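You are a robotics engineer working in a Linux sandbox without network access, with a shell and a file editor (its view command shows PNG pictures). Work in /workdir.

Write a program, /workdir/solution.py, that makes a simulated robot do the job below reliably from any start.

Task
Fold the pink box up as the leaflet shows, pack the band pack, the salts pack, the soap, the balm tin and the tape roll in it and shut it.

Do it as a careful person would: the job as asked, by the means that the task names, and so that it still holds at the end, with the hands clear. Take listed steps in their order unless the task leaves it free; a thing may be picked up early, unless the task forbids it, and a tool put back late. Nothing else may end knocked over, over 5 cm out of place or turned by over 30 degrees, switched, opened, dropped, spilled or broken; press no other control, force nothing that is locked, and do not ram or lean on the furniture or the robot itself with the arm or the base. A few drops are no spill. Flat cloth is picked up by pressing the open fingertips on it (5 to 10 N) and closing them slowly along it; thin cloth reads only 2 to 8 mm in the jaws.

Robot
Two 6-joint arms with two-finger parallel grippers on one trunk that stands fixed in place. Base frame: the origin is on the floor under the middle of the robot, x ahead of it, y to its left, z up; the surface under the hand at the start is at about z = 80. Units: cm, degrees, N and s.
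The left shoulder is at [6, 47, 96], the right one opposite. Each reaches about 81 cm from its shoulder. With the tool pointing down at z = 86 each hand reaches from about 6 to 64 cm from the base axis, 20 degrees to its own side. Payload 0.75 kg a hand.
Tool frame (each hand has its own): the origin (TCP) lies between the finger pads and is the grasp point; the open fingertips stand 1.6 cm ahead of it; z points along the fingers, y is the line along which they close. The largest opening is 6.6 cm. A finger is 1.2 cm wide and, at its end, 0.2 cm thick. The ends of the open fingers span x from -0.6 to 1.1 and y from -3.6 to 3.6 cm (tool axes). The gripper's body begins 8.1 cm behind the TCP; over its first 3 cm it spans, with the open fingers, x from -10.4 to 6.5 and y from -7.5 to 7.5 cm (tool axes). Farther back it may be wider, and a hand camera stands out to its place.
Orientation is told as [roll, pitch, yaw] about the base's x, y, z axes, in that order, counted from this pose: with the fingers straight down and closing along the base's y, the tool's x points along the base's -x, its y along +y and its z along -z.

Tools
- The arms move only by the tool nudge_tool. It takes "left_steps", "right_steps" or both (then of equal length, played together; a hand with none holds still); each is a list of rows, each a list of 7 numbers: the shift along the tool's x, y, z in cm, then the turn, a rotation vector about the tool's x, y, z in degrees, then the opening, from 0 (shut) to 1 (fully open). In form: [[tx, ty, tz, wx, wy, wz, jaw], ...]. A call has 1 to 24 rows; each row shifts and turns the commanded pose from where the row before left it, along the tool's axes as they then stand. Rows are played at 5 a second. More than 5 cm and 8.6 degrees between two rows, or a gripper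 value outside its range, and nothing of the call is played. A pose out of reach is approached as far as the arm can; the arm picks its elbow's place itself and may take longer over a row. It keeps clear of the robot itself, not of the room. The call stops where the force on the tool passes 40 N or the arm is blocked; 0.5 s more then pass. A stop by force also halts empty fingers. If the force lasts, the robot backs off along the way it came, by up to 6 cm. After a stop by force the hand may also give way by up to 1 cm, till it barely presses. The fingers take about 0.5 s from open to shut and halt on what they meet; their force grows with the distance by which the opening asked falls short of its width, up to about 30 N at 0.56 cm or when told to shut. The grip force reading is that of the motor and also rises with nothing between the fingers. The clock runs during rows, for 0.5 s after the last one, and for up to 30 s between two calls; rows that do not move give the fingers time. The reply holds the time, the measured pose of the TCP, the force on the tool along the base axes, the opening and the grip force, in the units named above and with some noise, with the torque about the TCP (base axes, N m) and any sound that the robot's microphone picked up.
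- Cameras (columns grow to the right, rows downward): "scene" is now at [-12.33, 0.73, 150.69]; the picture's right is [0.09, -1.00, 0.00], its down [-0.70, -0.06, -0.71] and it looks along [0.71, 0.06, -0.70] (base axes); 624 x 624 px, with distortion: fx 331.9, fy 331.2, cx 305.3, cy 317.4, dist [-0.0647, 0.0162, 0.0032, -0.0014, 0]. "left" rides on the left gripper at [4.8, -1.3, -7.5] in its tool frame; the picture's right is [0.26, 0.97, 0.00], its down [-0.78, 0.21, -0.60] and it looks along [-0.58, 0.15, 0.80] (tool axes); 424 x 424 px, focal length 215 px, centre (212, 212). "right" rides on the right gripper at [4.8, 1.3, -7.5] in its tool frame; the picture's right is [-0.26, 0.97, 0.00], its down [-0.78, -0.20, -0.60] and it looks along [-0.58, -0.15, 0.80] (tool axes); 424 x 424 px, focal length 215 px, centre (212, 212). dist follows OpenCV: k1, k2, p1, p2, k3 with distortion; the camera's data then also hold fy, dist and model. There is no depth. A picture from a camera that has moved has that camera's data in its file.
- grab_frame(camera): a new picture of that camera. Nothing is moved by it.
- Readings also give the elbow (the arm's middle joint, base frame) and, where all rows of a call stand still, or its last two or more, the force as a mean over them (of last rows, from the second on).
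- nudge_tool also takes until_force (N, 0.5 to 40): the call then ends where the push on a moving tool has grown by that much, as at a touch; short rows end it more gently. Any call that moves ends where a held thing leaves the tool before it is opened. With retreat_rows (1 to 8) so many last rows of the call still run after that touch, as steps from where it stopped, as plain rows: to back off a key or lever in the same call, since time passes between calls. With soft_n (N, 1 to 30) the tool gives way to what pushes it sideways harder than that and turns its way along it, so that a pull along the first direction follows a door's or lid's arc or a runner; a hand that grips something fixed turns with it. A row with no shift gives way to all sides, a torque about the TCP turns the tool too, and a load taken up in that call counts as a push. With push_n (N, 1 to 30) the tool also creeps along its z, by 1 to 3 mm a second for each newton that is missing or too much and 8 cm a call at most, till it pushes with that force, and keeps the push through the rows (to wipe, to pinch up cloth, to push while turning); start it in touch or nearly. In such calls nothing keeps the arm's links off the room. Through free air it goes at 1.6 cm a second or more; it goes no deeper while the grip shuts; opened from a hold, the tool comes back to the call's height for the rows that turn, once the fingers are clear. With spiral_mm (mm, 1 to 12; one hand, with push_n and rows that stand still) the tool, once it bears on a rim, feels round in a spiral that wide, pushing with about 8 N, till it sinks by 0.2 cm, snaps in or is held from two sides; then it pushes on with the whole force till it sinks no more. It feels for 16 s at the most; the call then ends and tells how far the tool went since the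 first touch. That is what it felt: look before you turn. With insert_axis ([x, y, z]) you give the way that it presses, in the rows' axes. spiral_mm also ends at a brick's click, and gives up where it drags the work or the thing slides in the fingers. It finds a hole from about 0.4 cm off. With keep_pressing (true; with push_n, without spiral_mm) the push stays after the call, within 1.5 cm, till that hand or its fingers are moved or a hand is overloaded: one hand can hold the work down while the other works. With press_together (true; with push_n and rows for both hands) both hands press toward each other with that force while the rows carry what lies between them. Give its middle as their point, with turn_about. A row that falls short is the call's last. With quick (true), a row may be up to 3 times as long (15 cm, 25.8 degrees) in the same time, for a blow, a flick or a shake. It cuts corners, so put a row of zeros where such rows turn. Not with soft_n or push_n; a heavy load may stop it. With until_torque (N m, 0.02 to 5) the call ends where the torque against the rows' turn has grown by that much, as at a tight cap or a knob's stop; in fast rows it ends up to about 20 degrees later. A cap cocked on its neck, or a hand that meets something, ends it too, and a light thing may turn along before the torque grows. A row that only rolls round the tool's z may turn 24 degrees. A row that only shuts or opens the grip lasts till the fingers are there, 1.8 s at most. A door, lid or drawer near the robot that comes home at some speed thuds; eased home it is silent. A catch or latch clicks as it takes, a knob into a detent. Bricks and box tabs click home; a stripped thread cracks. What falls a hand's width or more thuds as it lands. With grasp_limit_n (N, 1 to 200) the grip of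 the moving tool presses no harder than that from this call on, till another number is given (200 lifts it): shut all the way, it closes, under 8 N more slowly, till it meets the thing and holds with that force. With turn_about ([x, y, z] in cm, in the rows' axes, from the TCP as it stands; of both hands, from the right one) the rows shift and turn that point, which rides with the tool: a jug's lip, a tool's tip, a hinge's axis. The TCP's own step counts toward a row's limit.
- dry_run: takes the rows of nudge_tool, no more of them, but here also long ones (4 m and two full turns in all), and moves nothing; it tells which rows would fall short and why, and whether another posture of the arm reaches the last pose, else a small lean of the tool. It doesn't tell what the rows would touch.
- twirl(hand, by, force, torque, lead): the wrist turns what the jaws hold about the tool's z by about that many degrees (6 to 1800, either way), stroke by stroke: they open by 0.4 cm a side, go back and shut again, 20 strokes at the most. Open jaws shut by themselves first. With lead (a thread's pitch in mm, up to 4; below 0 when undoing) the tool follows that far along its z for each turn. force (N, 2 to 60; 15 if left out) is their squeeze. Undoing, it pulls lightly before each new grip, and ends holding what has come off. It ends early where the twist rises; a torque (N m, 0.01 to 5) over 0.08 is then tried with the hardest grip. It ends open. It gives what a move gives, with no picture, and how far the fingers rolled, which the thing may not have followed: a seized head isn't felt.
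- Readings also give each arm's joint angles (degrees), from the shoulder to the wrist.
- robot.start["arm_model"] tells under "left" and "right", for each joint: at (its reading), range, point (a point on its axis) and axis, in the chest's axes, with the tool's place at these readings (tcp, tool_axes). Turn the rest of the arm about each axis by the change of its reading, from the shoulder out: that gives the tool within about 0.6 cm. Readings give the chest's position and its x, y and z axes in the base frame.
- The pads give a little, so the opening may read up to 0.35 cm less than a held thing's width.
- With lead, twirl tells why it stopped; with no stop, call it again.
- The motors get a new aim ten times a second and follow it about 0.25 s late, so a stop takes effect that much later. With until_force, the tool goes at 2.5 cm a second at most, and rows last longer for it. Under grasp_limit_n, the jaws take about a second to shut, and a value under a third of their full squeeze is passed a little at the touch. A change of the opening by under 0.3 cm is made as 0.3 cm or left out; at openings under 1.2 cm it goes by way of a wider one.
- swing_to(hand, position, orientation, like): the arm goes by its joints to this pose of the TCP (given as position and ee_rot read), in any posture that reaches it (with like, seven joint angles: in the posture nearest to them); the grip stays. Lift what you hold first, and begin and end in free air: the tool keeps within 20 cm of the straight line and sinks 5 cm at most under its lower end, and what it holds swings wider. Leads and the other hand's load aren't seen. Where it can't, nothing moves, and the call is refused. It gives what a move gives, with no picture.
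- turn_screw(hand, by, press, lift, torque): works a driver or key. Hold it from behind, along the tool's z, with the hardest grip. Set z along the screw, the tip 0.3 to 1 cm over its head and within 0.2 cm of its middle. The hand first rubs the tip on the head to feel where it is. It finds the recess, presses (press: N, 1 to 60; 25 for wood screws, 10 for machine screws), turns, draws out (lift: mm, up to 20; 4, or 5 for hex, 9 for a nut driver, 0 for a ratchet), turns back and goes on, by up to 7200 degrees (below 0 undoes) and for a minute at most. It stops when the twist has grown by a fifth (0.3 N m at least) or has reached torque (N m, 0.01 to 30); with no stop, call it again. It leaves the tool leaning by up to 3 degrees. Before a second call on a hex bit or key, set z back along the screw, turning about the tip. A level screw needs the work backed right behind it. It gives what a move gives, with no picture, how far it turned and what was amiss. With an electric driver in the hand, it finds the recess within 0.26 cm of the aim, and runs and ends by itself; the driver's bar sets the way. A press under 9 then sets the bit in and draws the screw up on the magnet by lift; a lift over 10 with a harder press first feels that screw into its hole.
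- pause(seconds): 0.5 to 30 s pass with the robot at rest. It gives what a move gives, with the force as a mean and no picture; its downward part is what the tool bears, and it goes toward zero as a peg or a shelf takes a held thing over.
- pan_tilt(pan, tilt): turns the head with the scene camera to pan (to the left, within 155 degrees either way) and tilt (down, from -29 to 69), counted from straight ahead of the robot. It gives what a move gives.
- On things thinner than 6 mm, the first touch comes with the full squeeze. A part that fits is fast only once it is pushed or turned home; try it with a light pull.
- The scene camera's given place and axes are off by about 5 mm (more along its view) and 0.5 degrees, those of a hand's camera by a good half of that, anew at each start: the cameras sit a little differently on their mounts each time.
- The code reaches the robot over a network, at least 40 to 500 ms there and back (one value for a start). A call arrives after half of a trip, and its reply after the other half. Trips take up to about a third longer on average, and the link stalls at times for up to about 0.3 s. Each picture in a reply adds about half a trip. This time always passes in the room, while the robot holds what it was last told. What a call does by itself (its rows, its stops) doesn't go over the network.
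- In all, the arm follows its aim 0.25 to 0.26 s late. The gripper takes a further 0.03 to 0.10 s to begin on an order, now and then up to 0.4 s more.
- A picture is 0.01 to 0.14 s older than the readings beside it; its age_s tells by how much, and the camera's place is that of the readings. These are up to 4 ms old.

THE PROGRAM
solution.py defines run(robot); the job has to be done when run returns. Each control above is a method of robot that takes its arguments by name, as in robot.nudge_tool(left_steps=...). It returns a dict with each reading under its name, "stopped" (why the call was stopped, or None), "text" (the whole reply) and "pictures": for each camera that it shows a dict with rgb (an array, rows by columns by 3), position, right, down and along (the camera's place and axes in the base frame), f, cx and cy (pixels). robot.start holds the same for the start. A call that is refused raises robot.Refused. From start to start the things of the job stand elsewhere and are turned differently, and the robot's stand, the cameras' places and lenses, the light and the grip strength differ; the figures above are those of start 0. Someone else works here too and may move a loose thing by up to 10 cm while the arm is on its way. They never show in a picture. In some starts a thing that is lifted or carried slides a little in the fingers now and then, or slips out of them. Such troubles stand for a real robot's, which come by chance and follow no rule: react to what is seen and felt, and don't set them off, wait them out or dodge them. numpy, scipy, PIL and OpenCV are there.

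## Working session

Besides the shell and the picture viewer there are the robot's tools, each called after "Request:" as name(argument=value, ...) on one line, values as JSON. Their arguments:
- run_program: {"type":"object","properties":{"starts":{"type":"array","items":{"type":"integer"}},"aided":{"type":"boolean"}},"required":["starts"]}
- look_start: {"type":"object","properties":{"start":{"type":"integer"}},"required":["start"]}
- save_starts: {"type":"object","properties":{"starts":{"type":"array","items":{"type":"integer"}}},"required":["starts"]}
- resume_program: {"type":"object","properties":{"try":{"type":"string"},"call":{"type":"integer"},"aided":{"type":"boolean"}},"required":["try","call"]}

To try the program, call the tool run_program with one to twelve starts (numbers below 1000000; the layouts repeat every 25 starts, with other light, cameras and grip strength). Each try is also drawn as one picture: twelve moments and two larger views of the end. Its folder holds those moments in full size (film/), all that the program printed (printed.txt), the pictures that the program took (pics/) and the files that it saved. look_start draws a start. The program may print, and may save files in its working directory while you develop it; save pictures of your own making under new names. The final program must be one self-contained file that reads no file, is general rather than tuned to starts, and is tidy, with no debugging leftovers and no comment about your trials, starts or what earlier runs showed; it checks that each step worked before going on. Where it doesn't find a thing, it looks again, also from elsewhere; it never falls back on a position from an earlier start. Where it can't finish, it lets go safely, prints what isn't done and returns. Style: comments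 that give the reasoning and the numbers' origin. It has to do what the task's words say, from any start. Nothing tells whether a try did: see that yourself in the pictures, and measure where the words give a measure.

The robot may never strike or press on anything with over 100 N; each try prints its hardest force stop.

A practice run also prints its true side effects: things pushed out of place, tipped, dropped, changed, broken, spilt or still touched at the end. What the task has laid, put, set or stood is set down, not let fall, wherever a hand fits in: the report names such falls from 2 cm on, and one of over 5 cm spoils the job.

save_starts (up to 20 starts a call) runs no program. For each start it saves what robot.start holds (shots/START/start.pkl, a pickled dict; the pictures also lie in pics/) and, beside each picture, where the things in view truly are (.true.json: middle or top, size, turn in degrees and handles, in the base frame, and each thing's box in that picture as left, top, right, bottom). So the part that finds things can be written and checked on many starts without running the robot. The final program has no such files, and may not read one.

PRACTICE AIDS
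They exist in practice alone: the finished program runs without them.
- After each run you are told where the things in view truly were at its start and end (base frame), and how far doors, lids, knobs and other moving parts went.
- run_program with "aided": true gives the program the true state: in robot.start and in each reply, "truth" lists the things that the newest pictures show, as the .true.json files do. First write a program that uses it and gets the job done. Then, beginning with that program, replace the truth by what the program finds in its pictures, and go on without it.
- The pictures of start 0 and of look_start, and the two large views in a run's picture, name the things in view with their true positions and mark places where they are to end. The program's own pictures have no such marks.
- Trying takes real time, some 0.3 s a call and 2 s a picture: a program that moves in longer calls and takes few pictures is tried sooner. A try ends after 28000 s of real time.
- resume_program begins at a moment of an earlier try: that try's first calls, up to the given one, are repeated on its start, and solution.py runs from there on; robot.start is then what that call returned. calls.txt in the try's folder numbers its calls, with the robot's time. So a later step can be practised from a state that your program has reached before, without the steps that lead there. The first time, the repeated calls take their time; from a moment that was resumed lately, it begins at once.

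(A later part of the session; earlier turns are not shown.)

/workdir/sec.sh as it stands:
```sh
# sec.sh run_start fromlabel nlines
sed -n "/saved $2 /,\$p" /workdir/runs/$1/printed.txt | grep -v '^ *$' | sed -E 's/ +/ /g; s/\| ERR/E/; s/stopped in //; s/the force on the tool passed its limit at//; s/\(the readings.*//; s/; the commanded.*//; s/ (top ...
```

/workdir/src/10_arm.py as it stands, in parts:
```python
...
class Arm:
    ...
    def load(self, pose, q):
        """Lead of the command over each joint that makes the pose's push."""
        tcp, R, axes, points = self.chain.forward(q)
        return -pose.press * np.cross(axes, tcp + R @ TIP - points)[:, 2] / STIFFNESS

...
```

```bash
cd /workdir && cat src/30_vision.py
```

```text
# ---------------------------------------------------------------- pictures

def sample(image, uv):
    """Bilinear lookup at pixel coordinates of any shape."""
    flat = np.ascontiguousarray(uv, np.float32).reshape(-1, uv.shape[-2], 2)
    out = cv2.remap(image, flat, None, cv2.INTER_LINEAR, borderMode=cv2.BORDER_REPLICATE)
    return out.reshape(uv.shape[:-1] + image.shape[2:])


def disc(radius):
    return cv2.getStructuringElement(cv2.MORPH_ELLIPSE, (2 * radius + 1,) * 2)


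class View:
    """A picture with the best guess of where its camera truly was."""

    def __init__(self, picture, arm=None):
        self.arm, self.rgb = arm, np.asarray(picture["rgb"])
        self.f = vec(picture["f"], picture.get("fy", picture["f"]))
        self.centre = vec(picture["cx"], picture["cy"]) - 0.5
        self.dist = np.array(picture.get("dist", np.zeros(5)), float)
        self.p = np.array(picture["position"], float)
        self.R = orthonormal(np.array([picture[k] for k in ("right", "down", "along")]).T)
        self.pivot = self.p
        if arm:
            pose = arm.pose()
            self.pivot = pose.tip - pose.R @ TIP
            self.p = self.pivot + pose.R @ ((self.p - arm.read_p) @ arm.read_R + arm.mount)
            self.R = pose.R @ arm.read_R.T @ self.R
        self.given = self.p, self.R
        # Logarithms make the contrasts independent of exposure and colour cast.
        log = np.log(cv2.GaussianBlur(self.rgb.astype(np.float32), (0, 0), 0.8) + 12)
        self.log = log
        self.light = log.mean(2)
        self.pink = log[..., 0] + log[..., 2] - 2 * log[..., 1]
        # The robot is nearly black: broad dark patches may hide anything.
        bright = np.percentile(self.rgb.max(2), 90)
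        dark = (cv2.blur(self.rgb.max(2), (3, 3)) < 0.42 * bright) & (self.pink < 0.22)
        self.dark = cv2.morphologyEx(dark.astype(np.uint8), cv2.MORPH_OPEN, disc(3))
        self.hidden = cv2.dilate(self.dark, disc(4))
        if arm:
            for s in (-1, 1):
                tip = pose.tip + pose.R @ vec(0, s * pose.gap / 2, -0.2)
                cv2.circle(self.hidden, tuple(int(v) for v in self.project(tip)), 16, 1, -1)

    def depth(self, points):
        return (points - self.p) @ self.R[:, 2]

    def project(self, points):
        c = (points - self.p) @ self.R
        xy = np.clip(c[..., :2] / np.maximum(c[..., 2:], 1e-3), -2, 2)
        if self.dist.any():
            k1, k2, p1, p2, k3 = self.dist
            x, y = xy[..., 0], xy[..., 1]
            r2 = x * x + y * y
            k = 1 + r2 * (k1 + r2 * (k2 + r2 * k3))
            xy = np.stack([x * k + 2 * p1 * x * y + p2 * (r2 + 2 * x * x),
                           y * k + 2 * p2 * x * y + p1 * (r2 + 2 * y * y)], -1)
        return xy * self.f + self.centre

    def rays(self, uv):
        K = np.array([[self.f[0], 0, self.centre[0]], [0, self.f[1], self.centre[1]], [0, 0, 1]])
        xy = cv2.undistortPoints(np.array(uv, float).reshape(-1, 1, 2), K, self.dist)[:, 0]
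        return np.c_[xy, np.ones(len(xy))] @ self.R.T

    def inside(self, uv, margin=3):
        return ((uv > margin) & (uv < vec(*self.light.shape[::-1]) - 1 - margin)).all(-1)

    def shift(self, spin, move):
        """Correct the camera's pose by a turn about its pivot and a shift."""
        R = rot(spin)
        self.p, self.R = self.pivot + move + R @ (self.p - self.pivot), R @ self.R
        self.pivot = self.pivot + move

    def correction(self):
        """Turn and shift of the camera since the picture was taken."""
        p, R = self.given
        spin = self.R @ R.T
        return rotvec(spin), self.p - p - (np.eye(3) - spin.T) @ (self.p - self.pivot)

    def from_above(self, image, xs, ys, z):
        """The image laid on a level grid, and which cells it shows."""
        grid = np.stack([*np.meshgrid(xs, ys), np.full((len(ys), len(xs)), z)], -1)
        uv = self.project(grid)
        return sample(image, uv), self.inside(uv) & (self.depth(grid) > 2)


def find_mount(view):
    """The hand camera's offset on its mount, from where it sees the open fingertips.

    The outlines are those of the fingers in the left camera; the right one is its mirror.
    """
    arm = view.arm
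    outlines = ([(104, 151.3), (139.2, 148.2), (137.3, 169.5), (118.3, 203.5)],
                [(277.5, 242.6), (271.5, 200.6), (279.6, 183.6), (312.6, 202.6)])
    light = view.light if arm.name == "left" else view.light[:, ::-1].copy()
    shifts = np.stack(np.meshgrid(*[np.arange(-16, 16.1, 0.5)] * 2), -1)
    across, targets = [], []
    for side, outline in zip((-1, 1), np.array(outlines)):
        score = 0.0
        for a, b in zip(outline[:-1], outline[1:]):
            n = unit(vec(b[1] - a[1], a[0] - b[0]))
            uv = shifts[:, :, None] + np.linspace(a, b, 14)[2:-2]
            score = score + (sample(light, uv + n) - sample(light, uv - n)).mean(-1)
        uv = outline[1:3].mean(0) + shifts.reshape(-1, 2)[score.argmax()]
        if arm.name == "right":
            uv[0], side = light.shape[1] - 1 - uv[0], -side
        ray = unit(view.rays(uv)[0])
        pose = arm.pose()
        across.append(np.eye(3) - np.outer(ray, ray))
        targets.append(across[-1] @ (pose.tip + side * pose.gap / 2 * pose.R[:, 1] - view.p))
    move = np.linalg.lstsq(np.vstack(across), np.concatenate(targets), rcond=None)[0]
    return arm.mount + arm.pose().R.T @ move


def find_blank(view, box, yaws):
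    """The box in a scene picture: its outline, as folded so far, is slid and turned over the pink."""
    cell = 0.5
    xs, ys = np.arange(-10, 110, cell), np.arange(-50, 100, cell)
    pink, seen = view.from_above(view.pink, xs, ys, TABLE)
    seen &= view.from_above(view.dark, xs, ys, TABLE)[0] == 0
    # The card reads about 0.35 and the bench about -0.15.
    vote = (np.clip((pink - 0.1) / 0.15, -1, 1) * seen).astype(np.float32)
    best, box = (-np.inf,), box.copy()
    for yaw in yaws:
        shape, box.R = np.zeros((145, 145), np.uint8), turn(Z, yaw)
        for name, (R, t) in box.frames().items():
            rays = PANELS[name].outline @ R[:, :2].T + t - view.p
            corners = (view.p + rays * (TABLE - view.p[2]) / rays[:, 2:] - box.p)[:, :2] / cell + 72
            cv2.fillPoly(shape, [np.round(corners * 16).astype(np.int32)], 1, shift=4)
        template = 2.0 * shape - cv2.dilate(shape, disc(5))
        _, score, _, (i, j) = cv2.minMaxLoc(
            cv2.matchTemplate(vote, template.astype(np.float32), cv2.TM_CCORR))
        best = max(best, (score / np.abs(template).sum(), xs[i + 72], ys[j + 72], yaw))
    return box.moved(*best[1:])


# ---------------------------------------------------------------- fitting the model

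def edge_samples():
    """Points along the panels' edges: panel, place, direction, normal, and the panel that hinges there."""
    rows, names = [], list(PANELS)
    for k, panel in enumerate(PANELS.values()):
        edges = [(k, *cut, 0) for cut in panel.cuts]
        if panel.parent:
            a, b, out = *panel.outline[:2], panel.out[:2]
            edges += [(k, a, b, -out, k), (names.index(panel.parent), a, b, out, k)]
        for owner, a, b, n, hinge in edges:
            length = np.linalg.norm(b - a)
            count = round(length / (1.4 if length > 8 else 0.8)) if length > 1 else 0
            rows += [(owner, *(a + (b - a) * (i + 0.5) / count), *unit(b - a), *n, hinge)
                     for i in range(count)]
    return np.array(rows)


SAMPLES = edge_samples()


def lineage(name):
    return [] if name == "floor" else [name] + lineage(PANELS[name].parent)


MOVED_BY = np.array([[hinge in lineage(name) for hinge in HINGES] for name in PANELS])


def moved_by(hinges):
    return MOVED_BY[:, [HINGES.index(h) for h in hinges]].any(1)


def covered(points, owner, eye, frames):
    """Which points another panel hides from the eye."""
    out = np.zeros(len(points), bool)
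    for k, (name, panel) in enumerate(PANELS.items()):
        R, t = frames[name]
        e, local = (eye - t) @ R, (points - t) @ R
        face = CARD if e[2] > CARD / 2 else 0.0
        behind = (face - local[:, 2]) * np.sign(e[2] - face) > 0.12
        f = (e[2] - face) / np.where(behind, e[2] - local[:, 2], 1.0)
        hit = e[:2] + f[:, None] * (local[:, :2] - e[:2])
        sides = np.roll(panel.hull, -1, 0) - panel.hull
        d = hit[:, None] - panel.hull
        within = (sides[:, 0] * d[..., 1] - sides[:, 1] * d[..., 0]) / np.hypot(*sides.T)
        out |= behind & (within.min(1) > -0.05) & (owner != k)
    return out


class Edges:
    """The model's edges as one view should see them; only picks some of the panels."""

    def __init__(self, view, box, only=None):
        frames = box.frames()
        samples = SAMPLES if only is None else SAMPLES[only[SAMPLES[:, 0].astype(int)]]
        owner, hinge = samples[:, 0].astype(int), samples[:, 7].astype(int)
        Rs = np.array([frames[name][0] for name in PANELS])[owner]
        ts = np.array([frames[name][1] for name in PANELS])[owner]
        middle, along, out = (np.einsum("nij,nj->ni", Rs[:, :, :2], samples[:, k:k + 2]) for k in (1, 3, 5))
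        # At a fold the outer faces run on a little, round the corner.
        angle = np.array([box.angle.get(name, 0.0) for name in PANELS])[hinge]
        middle += ts + CARD / 2 * (Rs[:, :, 2] + np.sin(np.radians(angle))[:, None] / 2 * out)
        sight = (view.p - middle) / np.linalg.norm(view.p - middle, axis=1)[:, None]
        facing = (sight * Rs[:, :, 2]).sum(1)
        head_on = (sight * out).sum(1) > 2 * np.abs(facing)
        along, out = ((view.project(middle + 0.05 * v) - view.project(middle)) / 0.05 for v in (along, out))
        stretch = np.linalg.norm(along, axis=1)         # pixels a cm, along the edge
        along /= stretch[:, None] + 1e-9
        normal = np.c_[along[:, 1], -along[:, 0]]
        scale = (normal * out).sum(1)                   # and across it
        normal *= np.where(scale < 0, -1, 1)[:, None]
        # What shows is the outline of the face that is turned to the camera. Of a panel
        # seen edge-on it is the cut, which is zigzagged where it runs across the flutes.
        fluted = (hinge == 0) & head_on & (np.abs(samples[:, 4]) > 0.7) & (stretch > 8)
        points = middle + (np.sign(facing) * ~fluted)[:, None] * CARD / 2 * Rs[:, :, 2]
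        uv = view.project(points)
        # From inside a crease is a line on the card; from outside, well bent, it is an edge.
        crease = (hinge == owner) & (hinge > 0) & (facing > 0) & (np.abs(angle) < 100) & (np.abs(scale) > 2)
        keep = (hinge == 0) | crease | (facing < -0.1) & (angle > 35)
        keep &= view.inside(uv) & (view.depth(points) > 3) & (stretch > 1.2)
        keep[keep] = ~covered(points[keep], owner[keep], view.p, frames)
        self.view, self.frames = view, frames
        self.owner, self.crease, self.fluted = owner[keep], crease[keep], fluted[keep]
        self.points, self.uv, self.scale = points[keep], uv[keep], np.abs(scale[keep])
        self.along, self.normal, self.angle = along[keep], normal[keep], angle[keep]

    def response(self, offsets):
        """How much the picture looks like each edge (0 to 1), at offsets across it."""
        view = self.view
        uv = self.uv[:, None] + offsets[None, :, None] * self.normal[:, None]
        n, t = self.normal[:, None], self.along[:, None]

        def strip(image, across):
            return sum(sample(image, uv + across * n + k * t) for k in (-2.0, 0.0, 2.0)) / 3

        # A cut edge has card on its inner side and something else, or other light, beyond.
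        pink_in, pink_out = strip(view.pink, -1.3), strip(view.pink, 1.3)
        step = strip(view.light, -1.1) - strip(view.light, 1.1)
        value = np.maximum(pink_in - pink_out, 0) / 0.25 + np.abs(step) / 0.12
        value *= np.clip((strip(view.pink, -2.5) - 0.05) / 0.15, 0, 1)
        # A crease is a faint dark band about half a centimetre wide.
        half = np.clip(0.42 * self.scale, 2, 9)[:, None, None]
        band = (strip(view.light, -half) + strip(view.light, half)) / 2 - strip(view.light, 0)
        fold = np.maximum(band, 0) / 0.03 * (np.minimum(pink_in, pink_out) > 0.15)
        value[self.crease] = fold[self.crease]
        if self.fluted.any():
            f = self.fluted
            lines = np.array([[sample(view.light, uv[f] + across * n[f] + k * t[f])
                               for k in np.arange(-7.5, 8, 2.5)] for across in (-1.5, 0.0, 1.5)])
            value[f] = np.maximum(np.abs(np.diff(lines, 2, axis=1)).mean((0, 1)) - 0.02, 0) / 0.04
        known = view.inside(uv) & (sample(view.hidden, uv) == 0)
        return value / (1 + value) * known, known

    def by_motion(self):
        """Pixels across each edge for a cm of motion of its point, along the base axes."""
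        return np.stack([((self.view.project(self.points + 0.01 * e) - self.uv)
                          * self.normal).sum(1) / 0.01 for e in np.eye(3)], 1)


def fit(views, box, loose=None, slide=0.5, spin=1.5, lift=0.0, reach=(12, 7, 4, 2.5, 2.5), only=None):
    """Move the model, and correct the cameras, till its edges lie on those of the pictures.

    loose gives the creases that may have changed, each with its spread in degrees; slide
    (cm), spin and lift (degrees) are the spreads of the box's pose. Returns the new box,
    with box.found, the share of each panel's edges in view that was found, and
    box.spread, what is left of the creases' spreads.
    """
    loose = loose or {}
    before, box = box, box.copy()
    free = [h for h in HINGES if h in loose]
    spreads = [[math.radians(lift) + 1e-5] * 2 + [math.radians(spin) + 1e-5]
               + [slide + 1e-4] * 2 + [0.2 * lift + 1e-4], np.radians([loose[h] for h in free])]
    spreads = np.concatenate(spreads + [view.spread for view in views])
    first = 6 + len(free)
    for widest in reach:
        rows, misses, weights, owners, widths, sources = [], [], [], [], [], []
        for k, view in enumerate(views):
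            # Beside a hand's close view, the scene camera only holds the box in its place.
            width = widest if view.arm or len(views) == 1 else 2.0
            offsets = np.linspace(-width, width, int(min(61, 6 * width + 1)) | 1)
            edges = Edges(view, box, only)
            if not len(edges.uv):
                continue
            value, known = edges.response(offsets)
            peak = np.zeros_like(known)
            peak[:, 1:-1] = ((value[:, 1:-1] >= value[:, :-2]) & (value[:, 1:-1] > value[:, 2:])
                             & known[:, :-2] & known[:, 2:])
            liked = value * peak * np.exp(-0.5 * (offsets / width) ** 2)
            best, i = liked.argmax(1), np.arange(len(value))
            a, b, c = (value[i, np.clip(best + d, 0, len(offsets) - 1)] for d in (-1, 0, 1))
            fine = np.clip(0.5 * (a - c) / np.minimum(a - 2 * b + c, -1e-6), -0.5, 0.5)
            weight = np.clip((b * peak[i, best] - 0.25) / 0.3, 0, 1)
            weight *= np.where(edges.crease, np.where(np.abs(edges.angle) < 20, 0.5, 0.15), 1.0)
            g = edges.by_motion()
            J = np.zeros((len(g), len(spreads)))
            J[:, :3], J[:, 3:6] = np.cross(edges.points - box.p, g), g
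            for j, hinge in enumerate(free):
                R, t = edges.frames[hinge]
                panel = PANELS[hinge]
                J[:, 6 + j] = (np.cross(edges.points - R @ panel.pivot - t, g) @ (R @ panel.axis)
                               * MOVED_BY[edges.owner, HINGES.index(hinge)])
            J[:, first + 6 * k:first + 6 * k + 6] = -np.c_[np.cross(edges.points - view.pivot, g), g]
            shown = known[:, len(offsets) // 2] | (weight > 0)
            rows.append(J[shown])
            misses.append((offsets[best] + fine * (offsets[1] - offsets[0]))[shown])
            weights.append(weight[shown])
            owners.append(np.where(edges.crease, -1, edges.owner)[shown])
            widths.append(np.full(shown.sum(), width))
            sources.append(np.full(shown.sum(), k))
        if not rows:
            raise Trouble("the box is out of sight")
        J, miss, weight, owner, width, source = map(np.concatenate, (rows, misses, weights, owners, widths, sources))
        gone = np.concatenate([rotvec(box.R @ before.R.T), box.p - before.p,
                               np.radians([box.angle[h] - before.angle[h] for h in free])]
                              + [np.concatenate(view.correction()) for view in views])
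        d = np.zeros(len(spreads))
        for tight in (1.0, 0.7, 0.5, 0.35, 0.3, 0.3):
            # Neighbouring samples err alike, so each counts as if it were 2 px off.
            w = weight / (1 + ((miss - J @ d) / (tight * width)) ** 2) ** 2 / np.maximum(2, width / 3) ** 2
            H = (J.T * w) @ J + np.diag(spreads ** -2.0)
            d = np.linalg.solve(H, (J.T * w) @ miss - gone / spreads ** 2)
        box.R, box.p = rot(d[:3]) @ box.R, box.p + d[3:6]
        for j, hinge in enumerate(free):
            box.angle[hinge] += math.degrees(d[6 + j])
        for k, view in enumerate(views):
            view.shift(*d[first + 6 * k:first + 6 * k + 6].reshape(2, 3))
    good = (weight > 0) & (np.abs(miss - J @ d) < 1.5)
    box.found = {name: (int(good[owner == k].sum()), int((owner == k).sum()))
                 for k, name in enumerate(PANELS)}
    box.quality = float(good.mean()) if len(good) else 0.0
    box.count = int(good.sum())
    for k, view in enumerate(views):
        view.found, view.shown = int(good[source == k].sum()), int((source == k).sum())
    left = np.degrees(np.sqrt(np.diag(np.linalg.inv(H))))
    box.spread = dict(zip(free, left[6:first]))
    return box


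def likeness(views, box, only):
    """How well the pictures bear out the edges of some panels: found ones count for, missing ones against."""
    total = 0.0
    for view in views:
        edges = Edges(view, box, only)
        if len(edges.uv):
            offsets = np.linspace(-1, 1, 5) * (3.0 if view.arm else 1.0)
            value, known = edges.response(offsets)
            value = (value * vec(0.8, 0.95, 1, 0.95, 0.8)).max(1)
            total += ((value - 0.42) * known[:, 2] * np.where(edges.crease, 0.2, 1.0)).sum()
    return total


def scan(views, box, hinge, angles, unsure=()):
    """The likeliest of some angles of a crease."""
    only = MOVED_BY[:, HINGES.index(hinge)] & ~moved_by(unsure)
    return max(angles, key=lambda a: likeness(views, box.copy(**{hinge: a}), only))
```

```bash
cd /workdir && for s in 100 101 103 108 109 118 123 124; do echo "== $s"; sh sec.sh 081_start$s be+ 14 | grep -E 'pinch|stroke' | head -2 | cut -c1-115; done; echo == 111; grep -E 'pinch|stroke|saved' runs/081_start111/printed.txt | sed -E 's/ +/ /g' | cut -c1-112 | sed -n '1,2p;9,16p;22,30p'
```

```text
== 100
 pinch tilt -2.7 slid 0.45 spare 0.11 dz 0.04 err [-0.1 -0. -0. ] w5.7/6.6 gf 9.8 F [-1 0 26] [39.8, 22.9] 
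 stroke 0>56 press 24/15 err [-0.8 -0.3 -0.5] w3.7/5.0 gf 0.0 F [2 2 8] [39.6, 22.9] wing+=16
== 101
 pinch tilt -2.7 slid 0.51 spare 0.03 dz -0.02 err [-0. -0. -0.1] w5.7/6.6 gf 11.2 F [ 6 0 31] [40.1, 22.0] 
 stroke 0>56 press 24/15 err [-0.4 -0.4 -0.4] w3.8/5.0 gf 0.1 F [-16 3 22] [39.5, 21.7] wing+=23
== 103
 pinch tilt -2.7 slid 0.40 spare -0.13 dz -0.03 err [-0. -0.2 -0. ] w5.5/6.6 gf 9.4 F [ 1 4 26] [40.2, 26.6] 
 stroke 0>56 press 24/15 err [-0.6 -0.5 -0.4] w3.6/4.8 gf 0.1 F [9 0 0] [39.8, 26.5] 
== 108
 pinch tilt -2.7 slid 0.58 spare -0.15 dz 0.11 err [ 0.1 -0.2 -0. ] w5.5/6.6 gf 11.9 F [ 6 2 30] [40.1, 22.0] 
 stroke 0>56 press 24/15 err [-0.2 -0.4 -0.5] w3.5/4.8 gf 0.0 F [-2 -2 13] [39.8, 21.9] wing+=23
== 109
 pinch tilt -2.7 slid 0.33 spare 0.07 dz 0.09 err [-0.1 -0.1 0. ] w5.7/6.6 gf 9.8 F [ 8 -1 32] [39.4, 22.1] 
 stroke 0>56 press 24/15 err [-0.5 -0.2 -0.4] w4.0/5.0 gf 0.0 F [ 4 1 13] [39.4, 22.0] wing+=18
== 118
 pinch tilt -2.7 slid 0.28 spare 0.11 dz -0.03 err [-0.2 -0. -0. ] w5.7/6.6 gf 9.8 F [-1 0 31] [40.6, 23.2] backE+=
 stroke 0>56 press 24/15 err [-0.6 -0.1 -0.3] w3.9/5.0 gf 0.1 F [-2 2 12] [40.6, 23.1] wing+=18 backE+=96
== 123
 pinch tilt -2.7 slid 0.50 spare 0.12 dz 0.06 err [-0. -0.2 -0.1] w5.8/6.6 gf 9.7 F [ 9 1 29] [39.8, 22.8] 
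 stroke 0>56 press 24/15 err [-0.9 -0.4 -0.5] w3.8/5.0 gf 0.1 F [-2 1 12] [39.7, 22.7] wing+=19
== 124
 pinch tilt -2.0 slid 0.31 spare 0.08 dz 0.02 err [-0.2 -0.1 -0. ] w5.7/6.6 gf 10.2 F [11 0 22] [39.6, 21.8] 
 stroke 0>56 press 24/15 err [-0.4 -0.4 -0.5] w3.7/5.0 gf 0.1 F [-8 2 17] [39.1, 21.6] wing+=24
== 111
 pinch tilt -2.7 slid 0.53 spare -0.17 dz -0.05 err [-0.2 0.4 -0. ] w5.9/6.6 gf 9.7 F [ 1 -2 26] [42.0, 19.4] 
 stroke 0>56 press 19/12 err [ 0.4 0.2 -0.5] w4.0/5.2 gf 0.1 F [-10 7 17] [42.2, 19.4] side-=12
 pinch tilt -2.7 slid 0.56 spare -0.36 dz -0.18 err [ 0. -0.2 -0.1] w5.7/6.6 gf 9.5 F [13 -4 26] [40.5, 21.9] 
 stroke 0>56 press 24/15 err [-0.7 0.1 -0.4] w4.0/5.0 gf 0.1 F [ 2 -2 11] [40.1, 22.0] side+=14
 pinch tilt -3.3 slid 1.16 spare -1.26 dz -0.08 err [ 0.1 -0. -0.1] w4.8/6.6 gf 5.9 F [ 3 1 18] [40.0, 22.0] 
 pinch tilt -2.9 slid 0.87 spare -0.78 dz -0.16 err [ 0.1 0.1 -0.1] w5.3/6.6 gf 10.2 F [ 7 -2 18] [39.9, 22.0] 
 stroke 0>56 press 25/15 err [-0.3 0.2 -0.2] w4.3/4.6 gf 10.0 F [ 0 -1 16] [39.1, 22.1] side+=60
 pinch tilt 1.0 slid 0.02 spare -0.13 dz -0.20 err [-0.5 0.1 -0. ] w6.0/6.6 gf 9.9 F [ 3 -2 26] [39.2, 22.1] 
 stroke 27>90 press 17/15 err [-0.2 -0. -0.3] w3.6/4.4 gf 0.4 F [ 4 0 14] [39.1, 22.1] side+=97
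 stroke 57>150 press 17/15 err [0. 0.1 0.1] w1.5/1.5 gf 5.8 F [ 3 -1 16] [38.9, 22.1] side+=141 frontE+=-11 back
 stroke 0>49 press 23/14 err [-0.1 0.6 -0.4] w4.5/5.6 gf 0.0 F [ 2 1 14] [39.9, 22.2] 
 pinch tilt -3.3 slid 0.35 spare -0.04 dz -0.17 err [ 0.1 -0.1 -0. ] w6.0/6.6 gf 10.0 F [ 5 -6 22] [40.0, 21.9] 
 stroke 0>49 press 24/14 err [-0.1 0.4 -0.2] w5.2/5.5 gf 0.1 F [ 0 1 13] [40.1, 22.1] top=8
 pinch tilt -3.3 slid 0.58 spare -0.27 dz -0.16 err [-0.1 0.1 -0. ] w5.8/6.6 gf 10.0 F [ 2 -6 27] [40.0, 22.2] t
 stroke 0>49 press 24/14 err [-0.2 0. -0.1] w5.0/5.3 gf 8.8 F [-2 -3 11] [40.1, 22.7] inner=12 top=36
 pinch tilt -3.3 slid 0.80 spare -0.56 dz -0.13 err [-0.1 -0.1 -0. ] w5.5/6.6 gf 10.0 F [-2 0 19] [40.1, 22.6] 
 stroke 0>49 press 24/14 err [-0.4 0.2 -0.1] w4.8/5.0 gf 13.1 F [ 1 -4 14] [40.1, 23.1] inner=12 top=44
 pinch tilt 1.0 slid -0.02 spare 0.20 dz -0.24 err [-0. 0.7 -0. ] w6.3/6.6 gf 10.0 F [ 5 -8 27] [40.3, 23.4] 
 stroke 16>72 press 16/14 err [-0.2 0.1 -0.1] w5.2/5.4 gf 2.9 F [ 0 -3 20] [40.4, 23.5] inner=12 top=64
```

```bash
cd /workdir && cat > t_m.py <<'E'
import pickle,sys,numpy as np
np.set_printoptions(precision=2,suppress=True,linewidth=200)
M=pickle.load(open('runs/%s/moves.pkl'%sys.argv[1],'rb'))
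a,b=int(sys.argv[2]),int(sys.argv[3])
for m in M:
    if a<=m['n']<=b: print(m['n'],m['arm'][0],m['by'],'P%.0f'%m['press'],'q',np.degrees(m['q']).round(0),'lead',np.degrees(m['qc']-m['q']).round(1),'err',m['err'].round(1),'F',np.round(m['F']), 'L',np.degrees(m['learnt'][:,1:3]).ravel().round(1))
E
python3 t_m.py 081_start111 401 419; grep -n 'saved be+' runs/081_start123/printed.txt runs/081_start109/printed.txt; grep -m1 'wing+=' runs/081_start123/printed.txt | cut -c1-60
```

```text
402 l stroke P0 q [ 12.  33.  86. -19.  65. -63.] lead [ 0.4  0.6  2.  -2.3 -0.7  1.9] err [ 0.8 -0.7  2. ] F [12. -2. -2.] L [ 0.  -0.   0.7  0.5]
403 l settle P0 q [ 13.  34.  87. -19.  64. -63.] lead [ 0.2  3.2  1.5 -2.  -0.3  1.1] err [ 0.4 -0.7  1. ] F [ 3. -1.  3.] L [ 0.  -0.   0.7  0.5]
404 l settle P0 q [ 13.  35.  87. -19.  65. -63.] lead [ 0.2  3.1  1.6 -2.3  0.   1.4] err [ 0.  -0.6  0.5] F [ 2. -0.  3.] L [ 0.  -0.   1.1  0.9]
405 l stroke P12 q [ 13.  36.  88. -20.  63. -61.] lead [ 0.   4.3  1.8 -0.9 -0.7  0.6] err [-0.3 -0.5  0.1] F [ 6. -0. 18.] L [ 0.  -0.   1.5  1.1]
406 l stroke P19 q [ 13.  36.  88. -20.  63. -61.] lead [ 0.1  4.8  2.2 -0.1 -0.4  0.6] err [-0.1 -0.6 -0. ] F [ 9.  2. 20.] L [ 0.  -0.   1.5  1.1]
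407 l stroke P16 q [ 19.  20. 124. -74.  30.  10.] lead [-0.2  2.1  1.3 -1.6  0.4  1.1] err [-1.  -0.7 -0.4] F [ 6. -3.  0.] L [ 0.  -0.   1.5  1.1]
408 l stroke P4 q [ 19.  20. 124. -75.  31.  10.] lead [-0.1  1.4  0.6 -2.1  0.9  1.1] err [-0.7 -0.6  0.2] F [-0.  0. -6.] L [ 0.  -0.   1.5  1.1]
409 l stroke P0 q [ 13.  28.  85. -18.  70. -65.] lead [ 0.   3.1  0.1 -1.7  0.6  0.6] err [ 0.3 -0.7  0.3] F [-12.   3.  -0.] L [ 0.  -0.   1.5  1.1]
412 l stroke P0 q [ 13.  33.  87. -19.  65. -62.] lead [ 0.2  0.5  1.8 -2.1 -0.5  1.1] err [ 0.4 -0.5  1.7] F [12. -2. -2.] L [ 0.  -0.   1.5  1.1]
413 l settle P0 q [ 13.  35.  88. -20.  64. -62.] lead [-0.2  3.3  1.4 -1.9 -0.2  1. ] err [-0.1 -0.4  0.3] F [ 2. -0.  3.] L [ 0.  -0.   1.5  1.1]
414 l settle P0 q [ 13.  35.  87. -20.  65. -63.] lead [ 0.   3.2  0.3 -2.2  0.1  1. ] err [ 0.4 -0.2  0.4] F [-12.   2.   0.] L [ 0.  -0.   1.9  1. ]
415 l stroke P12 q [ 13.  36.  88. -20.  64. -61.] lead [ 0.2  4.6  2.  -0.9 -0.7  0.6] err [-0.1 -0.2  0.1] F [ 6. -2. 21.] L [0.  0.4 2.  1. ]
416 l stroke P19 q [ 13.  36.  88. -20.  63. -61.] lead [0.2 5.1 2.2 0.1 0.1 0.3] err [ 0.2 -0.2 -0.1] F [ 4.  2. 20.] L [0.  0.4 2.  1. ]
417 l stroke P15 q [ 20.  21. 127. -86.  31.  23.] lead [ 0.1  4.8  1.7 -1.6  0.7  1.8] err [-0.7 -0.5 -0.7] F [-4. -0. 19.] L [0.  0.4 2.  1. ]
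418 l stroke P4 q [ 20.  21. 127. -88.  32.  24.] lead [-0.2  3.6  0.8 -1.4  1.   1. ] err [-0.6 -0.6 -0.6] F [-8.  1.  9.] L [0.  0.4 2.  1. ]
419 l stroke P0 q [ 13.  29.  85. -18.  70. -65.] lead [ 0.1  3.1  0.2 -1.6  0.6  0.6] err [ 0.1 -0.7 -0.2] F [-12.   2.  -1.] L [0.  0.4 2.  1. ]
runs/081_start123/printed.txt:115:== saved be+ call 378 t 682.4
runs/081_start109/printed.txt:111:== saved be+ call 359 t 749.3
look 381 l s299/313 h99/109 box [39.7 22.5] -0.2 ([ 0.2 -0.2
```

```bash
cd /workdir && python3 t_m.py 081_start111 328 392 | grep ' l ' | cut -c1-150 | sed -E 's/ +/ /g'; grep -E 'STOP|sync|REACH' runs/081_start111/printed.txt | cut -c1-90 | head -12
```

```text
328 l travel P0 q [27. 17. 99. 4. 60. 32.] lead [ 0. 0.8 0.5 -0.3 0. 0.7] err [ 0.1 -0.1 -0.2] F [ 3. -2. 4.] L [ 0.1 -0.1 -0.1 -0. ]
331 l roll_front P0 q [ 27. 24. 103. 5. 48. 31.] lead [ 0.1 1. 0.4 -0.9 -0.1 0.8] err [-0.1 -0.1 -0.1] F [ 2. -2. 3.] L [ 0.1 -0.1 -0.1 -0. 
332 l roll_front P15 q [ 27. 25. 104. 4. 48. 32.] lead [ 0. 2.3 1.2 -0.6 -0.4 0.3] err [-0.3 0. -0.1] F [ 4. -1. 25.] L [ 0.1 -0.1 -0.1 -0.
348 l roll_inner P0 q [27. 14. 97. 4. 61. 32.] lead [ 0. 1. 0.2 -0.6 0.3 0.5] err [ 0.6 -0.5 2.1] F [-2. -1. -7.] L [ 0.1 -0.1 -0.1 -0. ]
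349 l roll_inner P0 q [35. 32. 71. 7. 69. 38.] lead [ 0.3 2.7 0.9 0.2 -0.4 0.3] err [ 0.5 -0.4 2.2] F [-11. 7. -3.] L [ 0.1 -0.1 -0.1 -0. ]
350 l settle P0 q [35. 32. 71. 7. 68. 38.] lead [ 0.3 2.4 1.9 0. -0.5 0.2] err [ 0.6 -0.5 2. ] F [ 4. -2. 4.] L [ 0.1 -0.1 -0.1 -0. ]
351 l settle P0 q [35. 32. 71. 7. 68. 38.] lead [ 0.1 2.7 1.9 0.2 -0.5 -0.3] err [ 0.5 -0.3 1.6] F [ 3. -2. 4.] L [ 0.1 -0.1 0.3 0.4]
352 l settle P0 q [34. 32. 72. 7. 68. 38.] lead [-0.1 2.8 1.9 0.1 -0.4 0.1] err [ 0.4 -0.2 1.1] F [ 3. -2. 4.] L [ 0.1 -0.1 0.7 0.8]
353 l settle P0 q [35. 33. 72. 7. 69. 38.] lead [ 0.1 2.9 1.7 0.4 -0.2 0. ] err [-0.1 0. 0.6] F [ 2. -1. 3.] L [ 0.1 -0.1 1.1 1.2]
354 l roll_inner P0 q [34. 35. 75. 7. 63. 37.] lead [ 0. 3.3 1.9 0.1 -1. 0.1] err [0.1 0.1 0.6] F [ 3. -2. 11.] L [ 0.1 -0.1 1.5 1.2]
355 l roll_inner P3 q [31. 35. 84. 19. 50. 28.] lead [-0.2 3.5 1.8 -0.1 -0.6 -0.5] err [-0.1 -0. 0.3] F [ 2. -2. 8.] L [ 0.1 -0.1 1.5 1.2]
358 l roll_inner P0 q [32. 37. 80. 18. 51. 29.] lead [ 0.1 3.1 1.1 0.5 -0.7 -0.3] err [ 0.7 -0.5 1.2] F [-11. 7. 6.] L [ 0.1 -0.1 1.5 1.2]
359 l roll_inner P0 q [36. 41. 71. 4. 63. 41.] lead [ 0.3 2.6 1.1 0.2 -0.5 -0. ] err [ 0.7 -0.4 0.8] F [-11. 10. -1.] L [ 0.1 -0.1 1.5 1.2]
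360 l roll_inner P0 q [36. 39. 72. 4. 63. 41.] lead [ 0.3 0.4 2. 0.4 -0.7 -0.2] err [ 0.6 -0.3 2.2] F [ 12. -10. -1.] L [ 0.1 -0.1 1.5 1.2]
361 l roll_inner P0 q [37. 34. 66. 4. 73. 41.] lead [ 0.1 0.4 1. 0.2 -0.4 -0. ] err [ 0.7 -0.6 3. ] F [-2. 2. -5.] L [ 0.1 -0.1 1.5 1.2]
362 l grip P0 q [37. 36. 67. 4. 73. 41.] lead [-0. 2.9 2.1 0.4 -0.8 -0.1] err [ 0.1 -0.1 0.4] F [ 2. -3. 2.] L [ 0.1 -0.1 1.5 1.2]
368 l travel P0 q [ 43. 20. 89. 3. 65. 138.] lead [ 0.1 0.9 1.6 0.8 -0.4 0.2] err [ 0.4 -0.1 2. ] F [ 10. -10. 1.] L [ 0.1 -0.1 1.2 1. ]
371 l click_tabs P0 q [ 43. 26. 87. 3. 61. 139.] lead [-0.1 2.8 1. 0.8 -1. -0.2] err [ 0.8 -0.4 1.2] F [-8. 7. 1.] L [ 0.1 -0.1 1.2 1. 
372 l settle P0 q [ 43. 26. 88. 3. 61. 139.] lead [-0.1 2.8 2. 0.8 -0.6 -0.8] err [ 0.4 -0.1 0.6] F [ 2. -2. 4.] L [ 0.1 -0.1 1.2 1. ]
373 l settle P0 q [ 43. 26. 89. 3. 61. 138.] lead [-0.1 3. 1.7 1.1 -0.5 -0.6] err [0.1 0.1 0.2] F [ 2. -3. 3.] L [ 0.1 -0.1 1.5 1.4]
374 l click_tabs P12 q [ 43. 27. 90. 3. 60. 138.] lead [ 0. 4.2 2.1 0.7 -0.5 -0.4] err [-0.2 0.3 -0.1] F [-1. -1. 14.] L [ 0.1 -0.1 1.7 1.
375 l click_tabs P0 q [ 43. 21. 85. 3. 66. 138.] lead [-0. 0.9 0.5 0.9 0. -0.4] err [ 0.6 -0.6 2.6] F [-1. 1. -4.] L [ 0.1 -0.1 1.7 1.3
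376 l travel P0 q [24. 17. 96. 1. 61. 14.] lead [ 0.1 1.4 1.4 -0.9 -0.5 0.2] err [ 0.2 -0.3 2. ] F [10. -4. 0.] L [ 0.1 -0.1 1.4 1. ]
379 l fold_ear P0 q [24. 25. 99. 1. 52. 15.] lead [ 0.1 3.2 1.5 -1.1 -0.8 0.9] err [-0.1 -0.4 0.5] F [ 3. -0. 3.] L [ 0.1 -0.1 1.4 1. ]
381 l fold_ear P14 q [ 27. 28. 98. 3. 48. -51.] lead [-0. 3.6 2.4 -0.7 -0.6 0. ] err [-0.5 -0.4 -0.2] F [ 7. -3. 12.] L [ 0.1 -0.1 1.4 1. ]
382 l fold_ear P4 q [26. 28. 97. 1. 50. -5.] lead [-0.2 2.7 0.9 -0.7 -0.4 0.6] err [ 0.4 -0.5 0.4] F [-6. 2. 0.] L [ 0.1 -0.1 1.4 1. ]
383 l fold_ear P0 q [26. 19. 93. 2. 61. -6.] lead [-0.1 1. 0.5 -0.4 -0.1 -0.4] err [ 0.6 -0.8 2.4] F [-1. 0. -6.] L [ 0.1 -0.1 1.4 1. ]
384 l grip P0 q [26. 21. 94. 1. 61. -6.] lead [-0.1 2.9 1.5 -0.8 -0.5 0.3] err [-0.1 -0.3 0.3] F [-0. -0. 2.] L [ 0.1 -0.1 1.4 1. ]
385 l travel P0 q [24. 18. 95. 1. 62. 14.] lead [-0. 0.9 1.7 -0.9 -0.4 0.9] err [ 0.2 -0.3 1.9] F [10. -4. -1.] L [ 0.1 -0.1 1.1 0.8]
388 l travel P0 q [ 46. 4. 116. 3. 54. -45.] lead [-0. 3.5 1. 1.2 -0.1 -1. ] err [ 0.2 -0.1 0.8] F [ 3. -2. 4.] L [ 0. -0.1 0.9 0.7]
391 l place P0 q [ 46. 10. 119. 3. 45. -46.] lead [-0.2 3.3 1.4 1.6 -0.6 -1.2] err [ 0.5 -0.2 0.9] F [ 1. -3. 4.] L [ 0. -0.1 0.9 0.7]
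392 l place P0 q [ 46. 11. 119. 3. 45. -46.] lead [-0.1 3. 1.2 1.6 -0.4 -1.1] err [0.4 0. 0.6] F [ 2. -1. 2.] L [ 0. -0.1 0.9 0.7]
   sync r
   sync l
   STOP 46 stopped in row 1 (left hand): the held thing left the tool; the commanded pose 
   sync l
   STOP 345 stopped in row 4 (right hand): the held thing left the tool; the commanded pos
   sync r
```

```bash
cd /workdir && python3 t_m.py 081_start103 364 381 | grep ' l ' | cut -c1-120 | sed -E 's/ +/ /g'; echo; python3 t_m.py 081_start105 380 400 | grep ' r ' | cut -c1-120 | sed -E 's/ +/ /g'; grep -E '^ *(345|46)\b' runs/081_start111/calls.txt | cut -c1-400;  grep -E '^ *(392)\b' runs/081_start105/calls.txt | cut -c1-400
```

```text
364 l roll_front P0 q [ 22. 24. 104. 2. 53. 19.] lead [ 0.3 1. 0.6 -0.6 -0.5 0.7] err [-0.1 0. -0.1] F [ 2. -
365 l roll_front P15 q [ 22. 25. 104. 1. 52. 20.] lead [ 0.2 2.4 1.2 -0.2 -0.8 0.1] err [-0.2 0.1 0. ] F [ 3. 
379 l roll_inner P0 q [22. 14. 98. 1. 66. 19.] lead [ 0.2 0.9 0.6 0.2 -0.2 0.5] err [ 0.7 -0.1 2.2] F [ 0. 0. -6.
380 l roll_inner P0 q [30. 30. 74. 4. 72. 27.] lead [ 0.2 3.1 0.5 0.8 -0.3 0.1] err [ 0.5 -0.2 2.2] F [-12. 7. 
381 l settle P0 q [30. 30. 74. 5. 72. 27.] lead [ 0. 2.8 1.7 0.6 -0.9 -0. ] err [ 0.7 -0. 2.1] F [-1. 1. 3.] L 

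380 r settle P0 q [ 59. 40. 80. 45. 31. -154.] lead [-0.2 -2.8 0.8 -0.1 -0.2 0. ] err [-0.1 -0.2 -0.6] F [ 6.
381 r settle P0 q [ 59. 39. 80. 45. 30. -154.] lead [-0.1 -2.6 0.8 0.2 -0.4 -0.2] err [ 0. -0. 0.] F [ 8. 12
382 r roll_front P0 q [ 62. 50. 62. 35. 35. -140.] lead [ 0.5 -0.1 0.9 0.1 -0.6 -0.6] err [ 0.3 0.1 -0.5] F 
383 r roll_front P3 q [ 62. 49. 63. 36. 35. -142.] lead [ 0.6 1.2 1.9 -0.4 -0.5 -0.1] err [0.3 0.1 0.2] F [ -
384 r roll_front P3 q [ 61. 49. 63. 37. 34. -142.] lead [ 0.6 1.7 2.1 -0.4 -1.1 -0.3] err [0.3 0.2 0.8] F [ -
396 r let_go P0 q [ 61. 46. 62. 37. 33. -142.] lead [ 0.6 0.1 0.7 -0.6 0.8 -0.4] err [1.1 1. 4.7] F [-1. -2
397 r let_go P0 q [ 58. 33. 77. 41. 34. -147.] lead [ 0.8 0.4 0.8 -2.2 1.3 1. ] err [1.2 0.3 3.9] F [ 7. 13
398 r grip P0 q [ 59. 35. 76. 39. 34. -145.] lead [ 0.7 2.8 1.1 -0.7 0.8 -0.8] err [0.9 0.2 2.2] F [ -7. -12
400 r travel P0 q [ 22. -20. 110. 6. 87. 23.] lead [ 3.5 2.5 -3.3 -4.4 2.3 2.5] err [-0.6 -0.4 0.3] F [ 2. 2. -
46 104.4 s nudge_tool
345 713.4 s nudge_tool
392 728.1 s nudge_tool
```

```bash
cd /workdir && ls runs/081_start118/pics | tail -8; ls runs/081_start118/pics | wc -l; ls runs/081_start118/pics | awk -F_ '$1>715 && $1<830' | grep png | tr '\n' ' '
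```

```text
965_left.json
965_left.png
975_left.json
975_left.png
984_left.json
984_left.png
993_left.json
993_left.png
484
727_left.png 736_scene.png 737_left.png 744_left.png 747_right.png 768_scene.png 771_right.png 786_left.png 794_scene.png 795_left.png 802_left.png 805_right.png 822_left.png 
```

```bash
cd /workdir && ls runs/081_start118/pics | awk -F_ '$1>829 && $1<890' | grep png | tr '\n' ' '; python3 -c "
import cv2,numpy as np,glob
d='runs/081_start118/pics/'
ims=[cv2.imread(d+f) for f in ('747_right.png','786_left.png','993_left.png')]
cv2.imwrite('v/a.png',np.hstack(ims))"
```

```text
841_scene.png 843_left.png 854_left.png 864_left.png 873_left.png 883_left.png 
```

View /workdir/v/a.png

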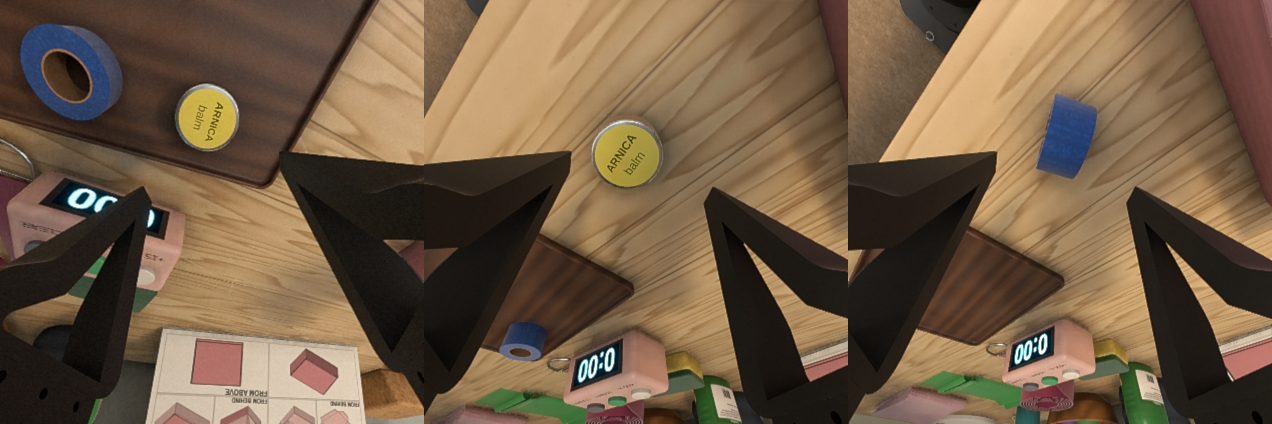

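```bash
cd /workdir && cp -r src src_ctx13 && python3 - <<'E'
import pickle,glob,numpy as np
for f in sorted(glob.glob('runs/081_*/moves.pkl')):
    M=pickle.load(open(f,'rb'))
    out=[]
    for arm in ('left','right'):
        L=np.array([np.degrees(np.abs(m['learnt']).max()) for m in M if m['arm']==arm and m['by']=='travel'])
        out.append('%s med %.2f p90 %.2f max %.2f'%(arm,np.median(L),np.percentile(L,90),L.max()))
    print(f[5:17],*out)
E
cat ed.py final.py; cat dev.py | head -40
```

```text
081_start100 left med 0.28 p90 0.75 max 0.92 right med 0.00 p90 1.00 max 1.18
081_start101 left med 0.20 p90 0.74 max 1.00 right med 0.00 p90 1.56 max 1.58
081_start103 left med 0.22 p90 0.79 max 1.50 right med 0.06 p90 0.17 max 0.64
081_start104 left med 0.13 p90 0.44 max 0.63 right med 1.34 p90 2.10 max 2.30
081_start105 left med 0.21 p90 0.43 max 0.61 right med 0.88 p90 1.28 max 1.42
081_start106 left med 0.18 p90 0.42 max 1.24 right med 0.74 p90 1.49 max 1.88
081_start108 left med 0.19 p90 0.83 max 1.14 right med 0.17 p90 0.98 max 1.26
081_start109 left med 0.29 p90 0.86 max 1.11 right med 0.00 p90 0.72 max 0.98
081_start111 left med 0.27 p90 1.81 max 1.97 right med 0.14 p90 0.44 max 0.93
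081_start118 left med 0.28 p90 0.69 max 1.13 right med 0.37 p90 1.02 max 1.22
081_start123 left med 0.28 p90 0.65 max 1.02 right med 0.71 p90 1.02 max 1.11
081_start124 left med 0.18 p90 0.65 max 0.82 right med 0.30 p90 0.87 max 1.19
def sub(f, *pairs):
    p='/workdir/src/'+f; s=open(p).read()
    for a,b in zip(pairs[::2],pairs[1::2]):
        assert s.count(a)==1,(f,s.count(a),a[:70])
        s=s.replace(a,b)
    open(p,'w').write(s)
import glob,re,py_compile
s=''.join(open(f).read() for f in sorted(glob.glob('/workdir/src/[0-6]*.py')))
s=re.sub(r'(?m)^ *self\.(trace|looked)\(.*\n','',s)
s=re.sub(r'\n{4,}','\n\n\n',s)
open('/workdir/solution.py','w').write(s); py_compile.compile('/workdir/solution.py',doraise=True); print(s.count('\n'),'lines')
# offline helpers
import glob,pickle,json,sys
exec(compile(''.join(open(f).read() for f in sorted(glob.glob('/workdir/src/[0-5]*.py'))),'/workdir/solution.py','exec'))
exec(open('/workdir/src/dbg.py').read())
def truth(i):
    t={}
    for c in ('scene','left','right'):
        t.update({d['name']:d for d in json.load(open(f'/workdir/shots/{i}/pics/000_{c}.true.json'))['things']})
    return t
class Fake:
    def __init__(s,start): s.start=start
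def tile(ims,n,path='/workdir/v/a.png'):
    H=max(i.shape[0] for i in ims);W=max(i.shape[1] for i in ims)
    ims=[np.pad(i,((0,H-i.shape[0]),(0,W-i.shape[1]),(0,0))) for i in ims]
    while len(ims)%n: ims.append(ims[0]*0)
    cv2.imwrite(path,np.vstack([np.hstack(ims[i:i+n]) for i in range(0,len(ims),n)]))
```

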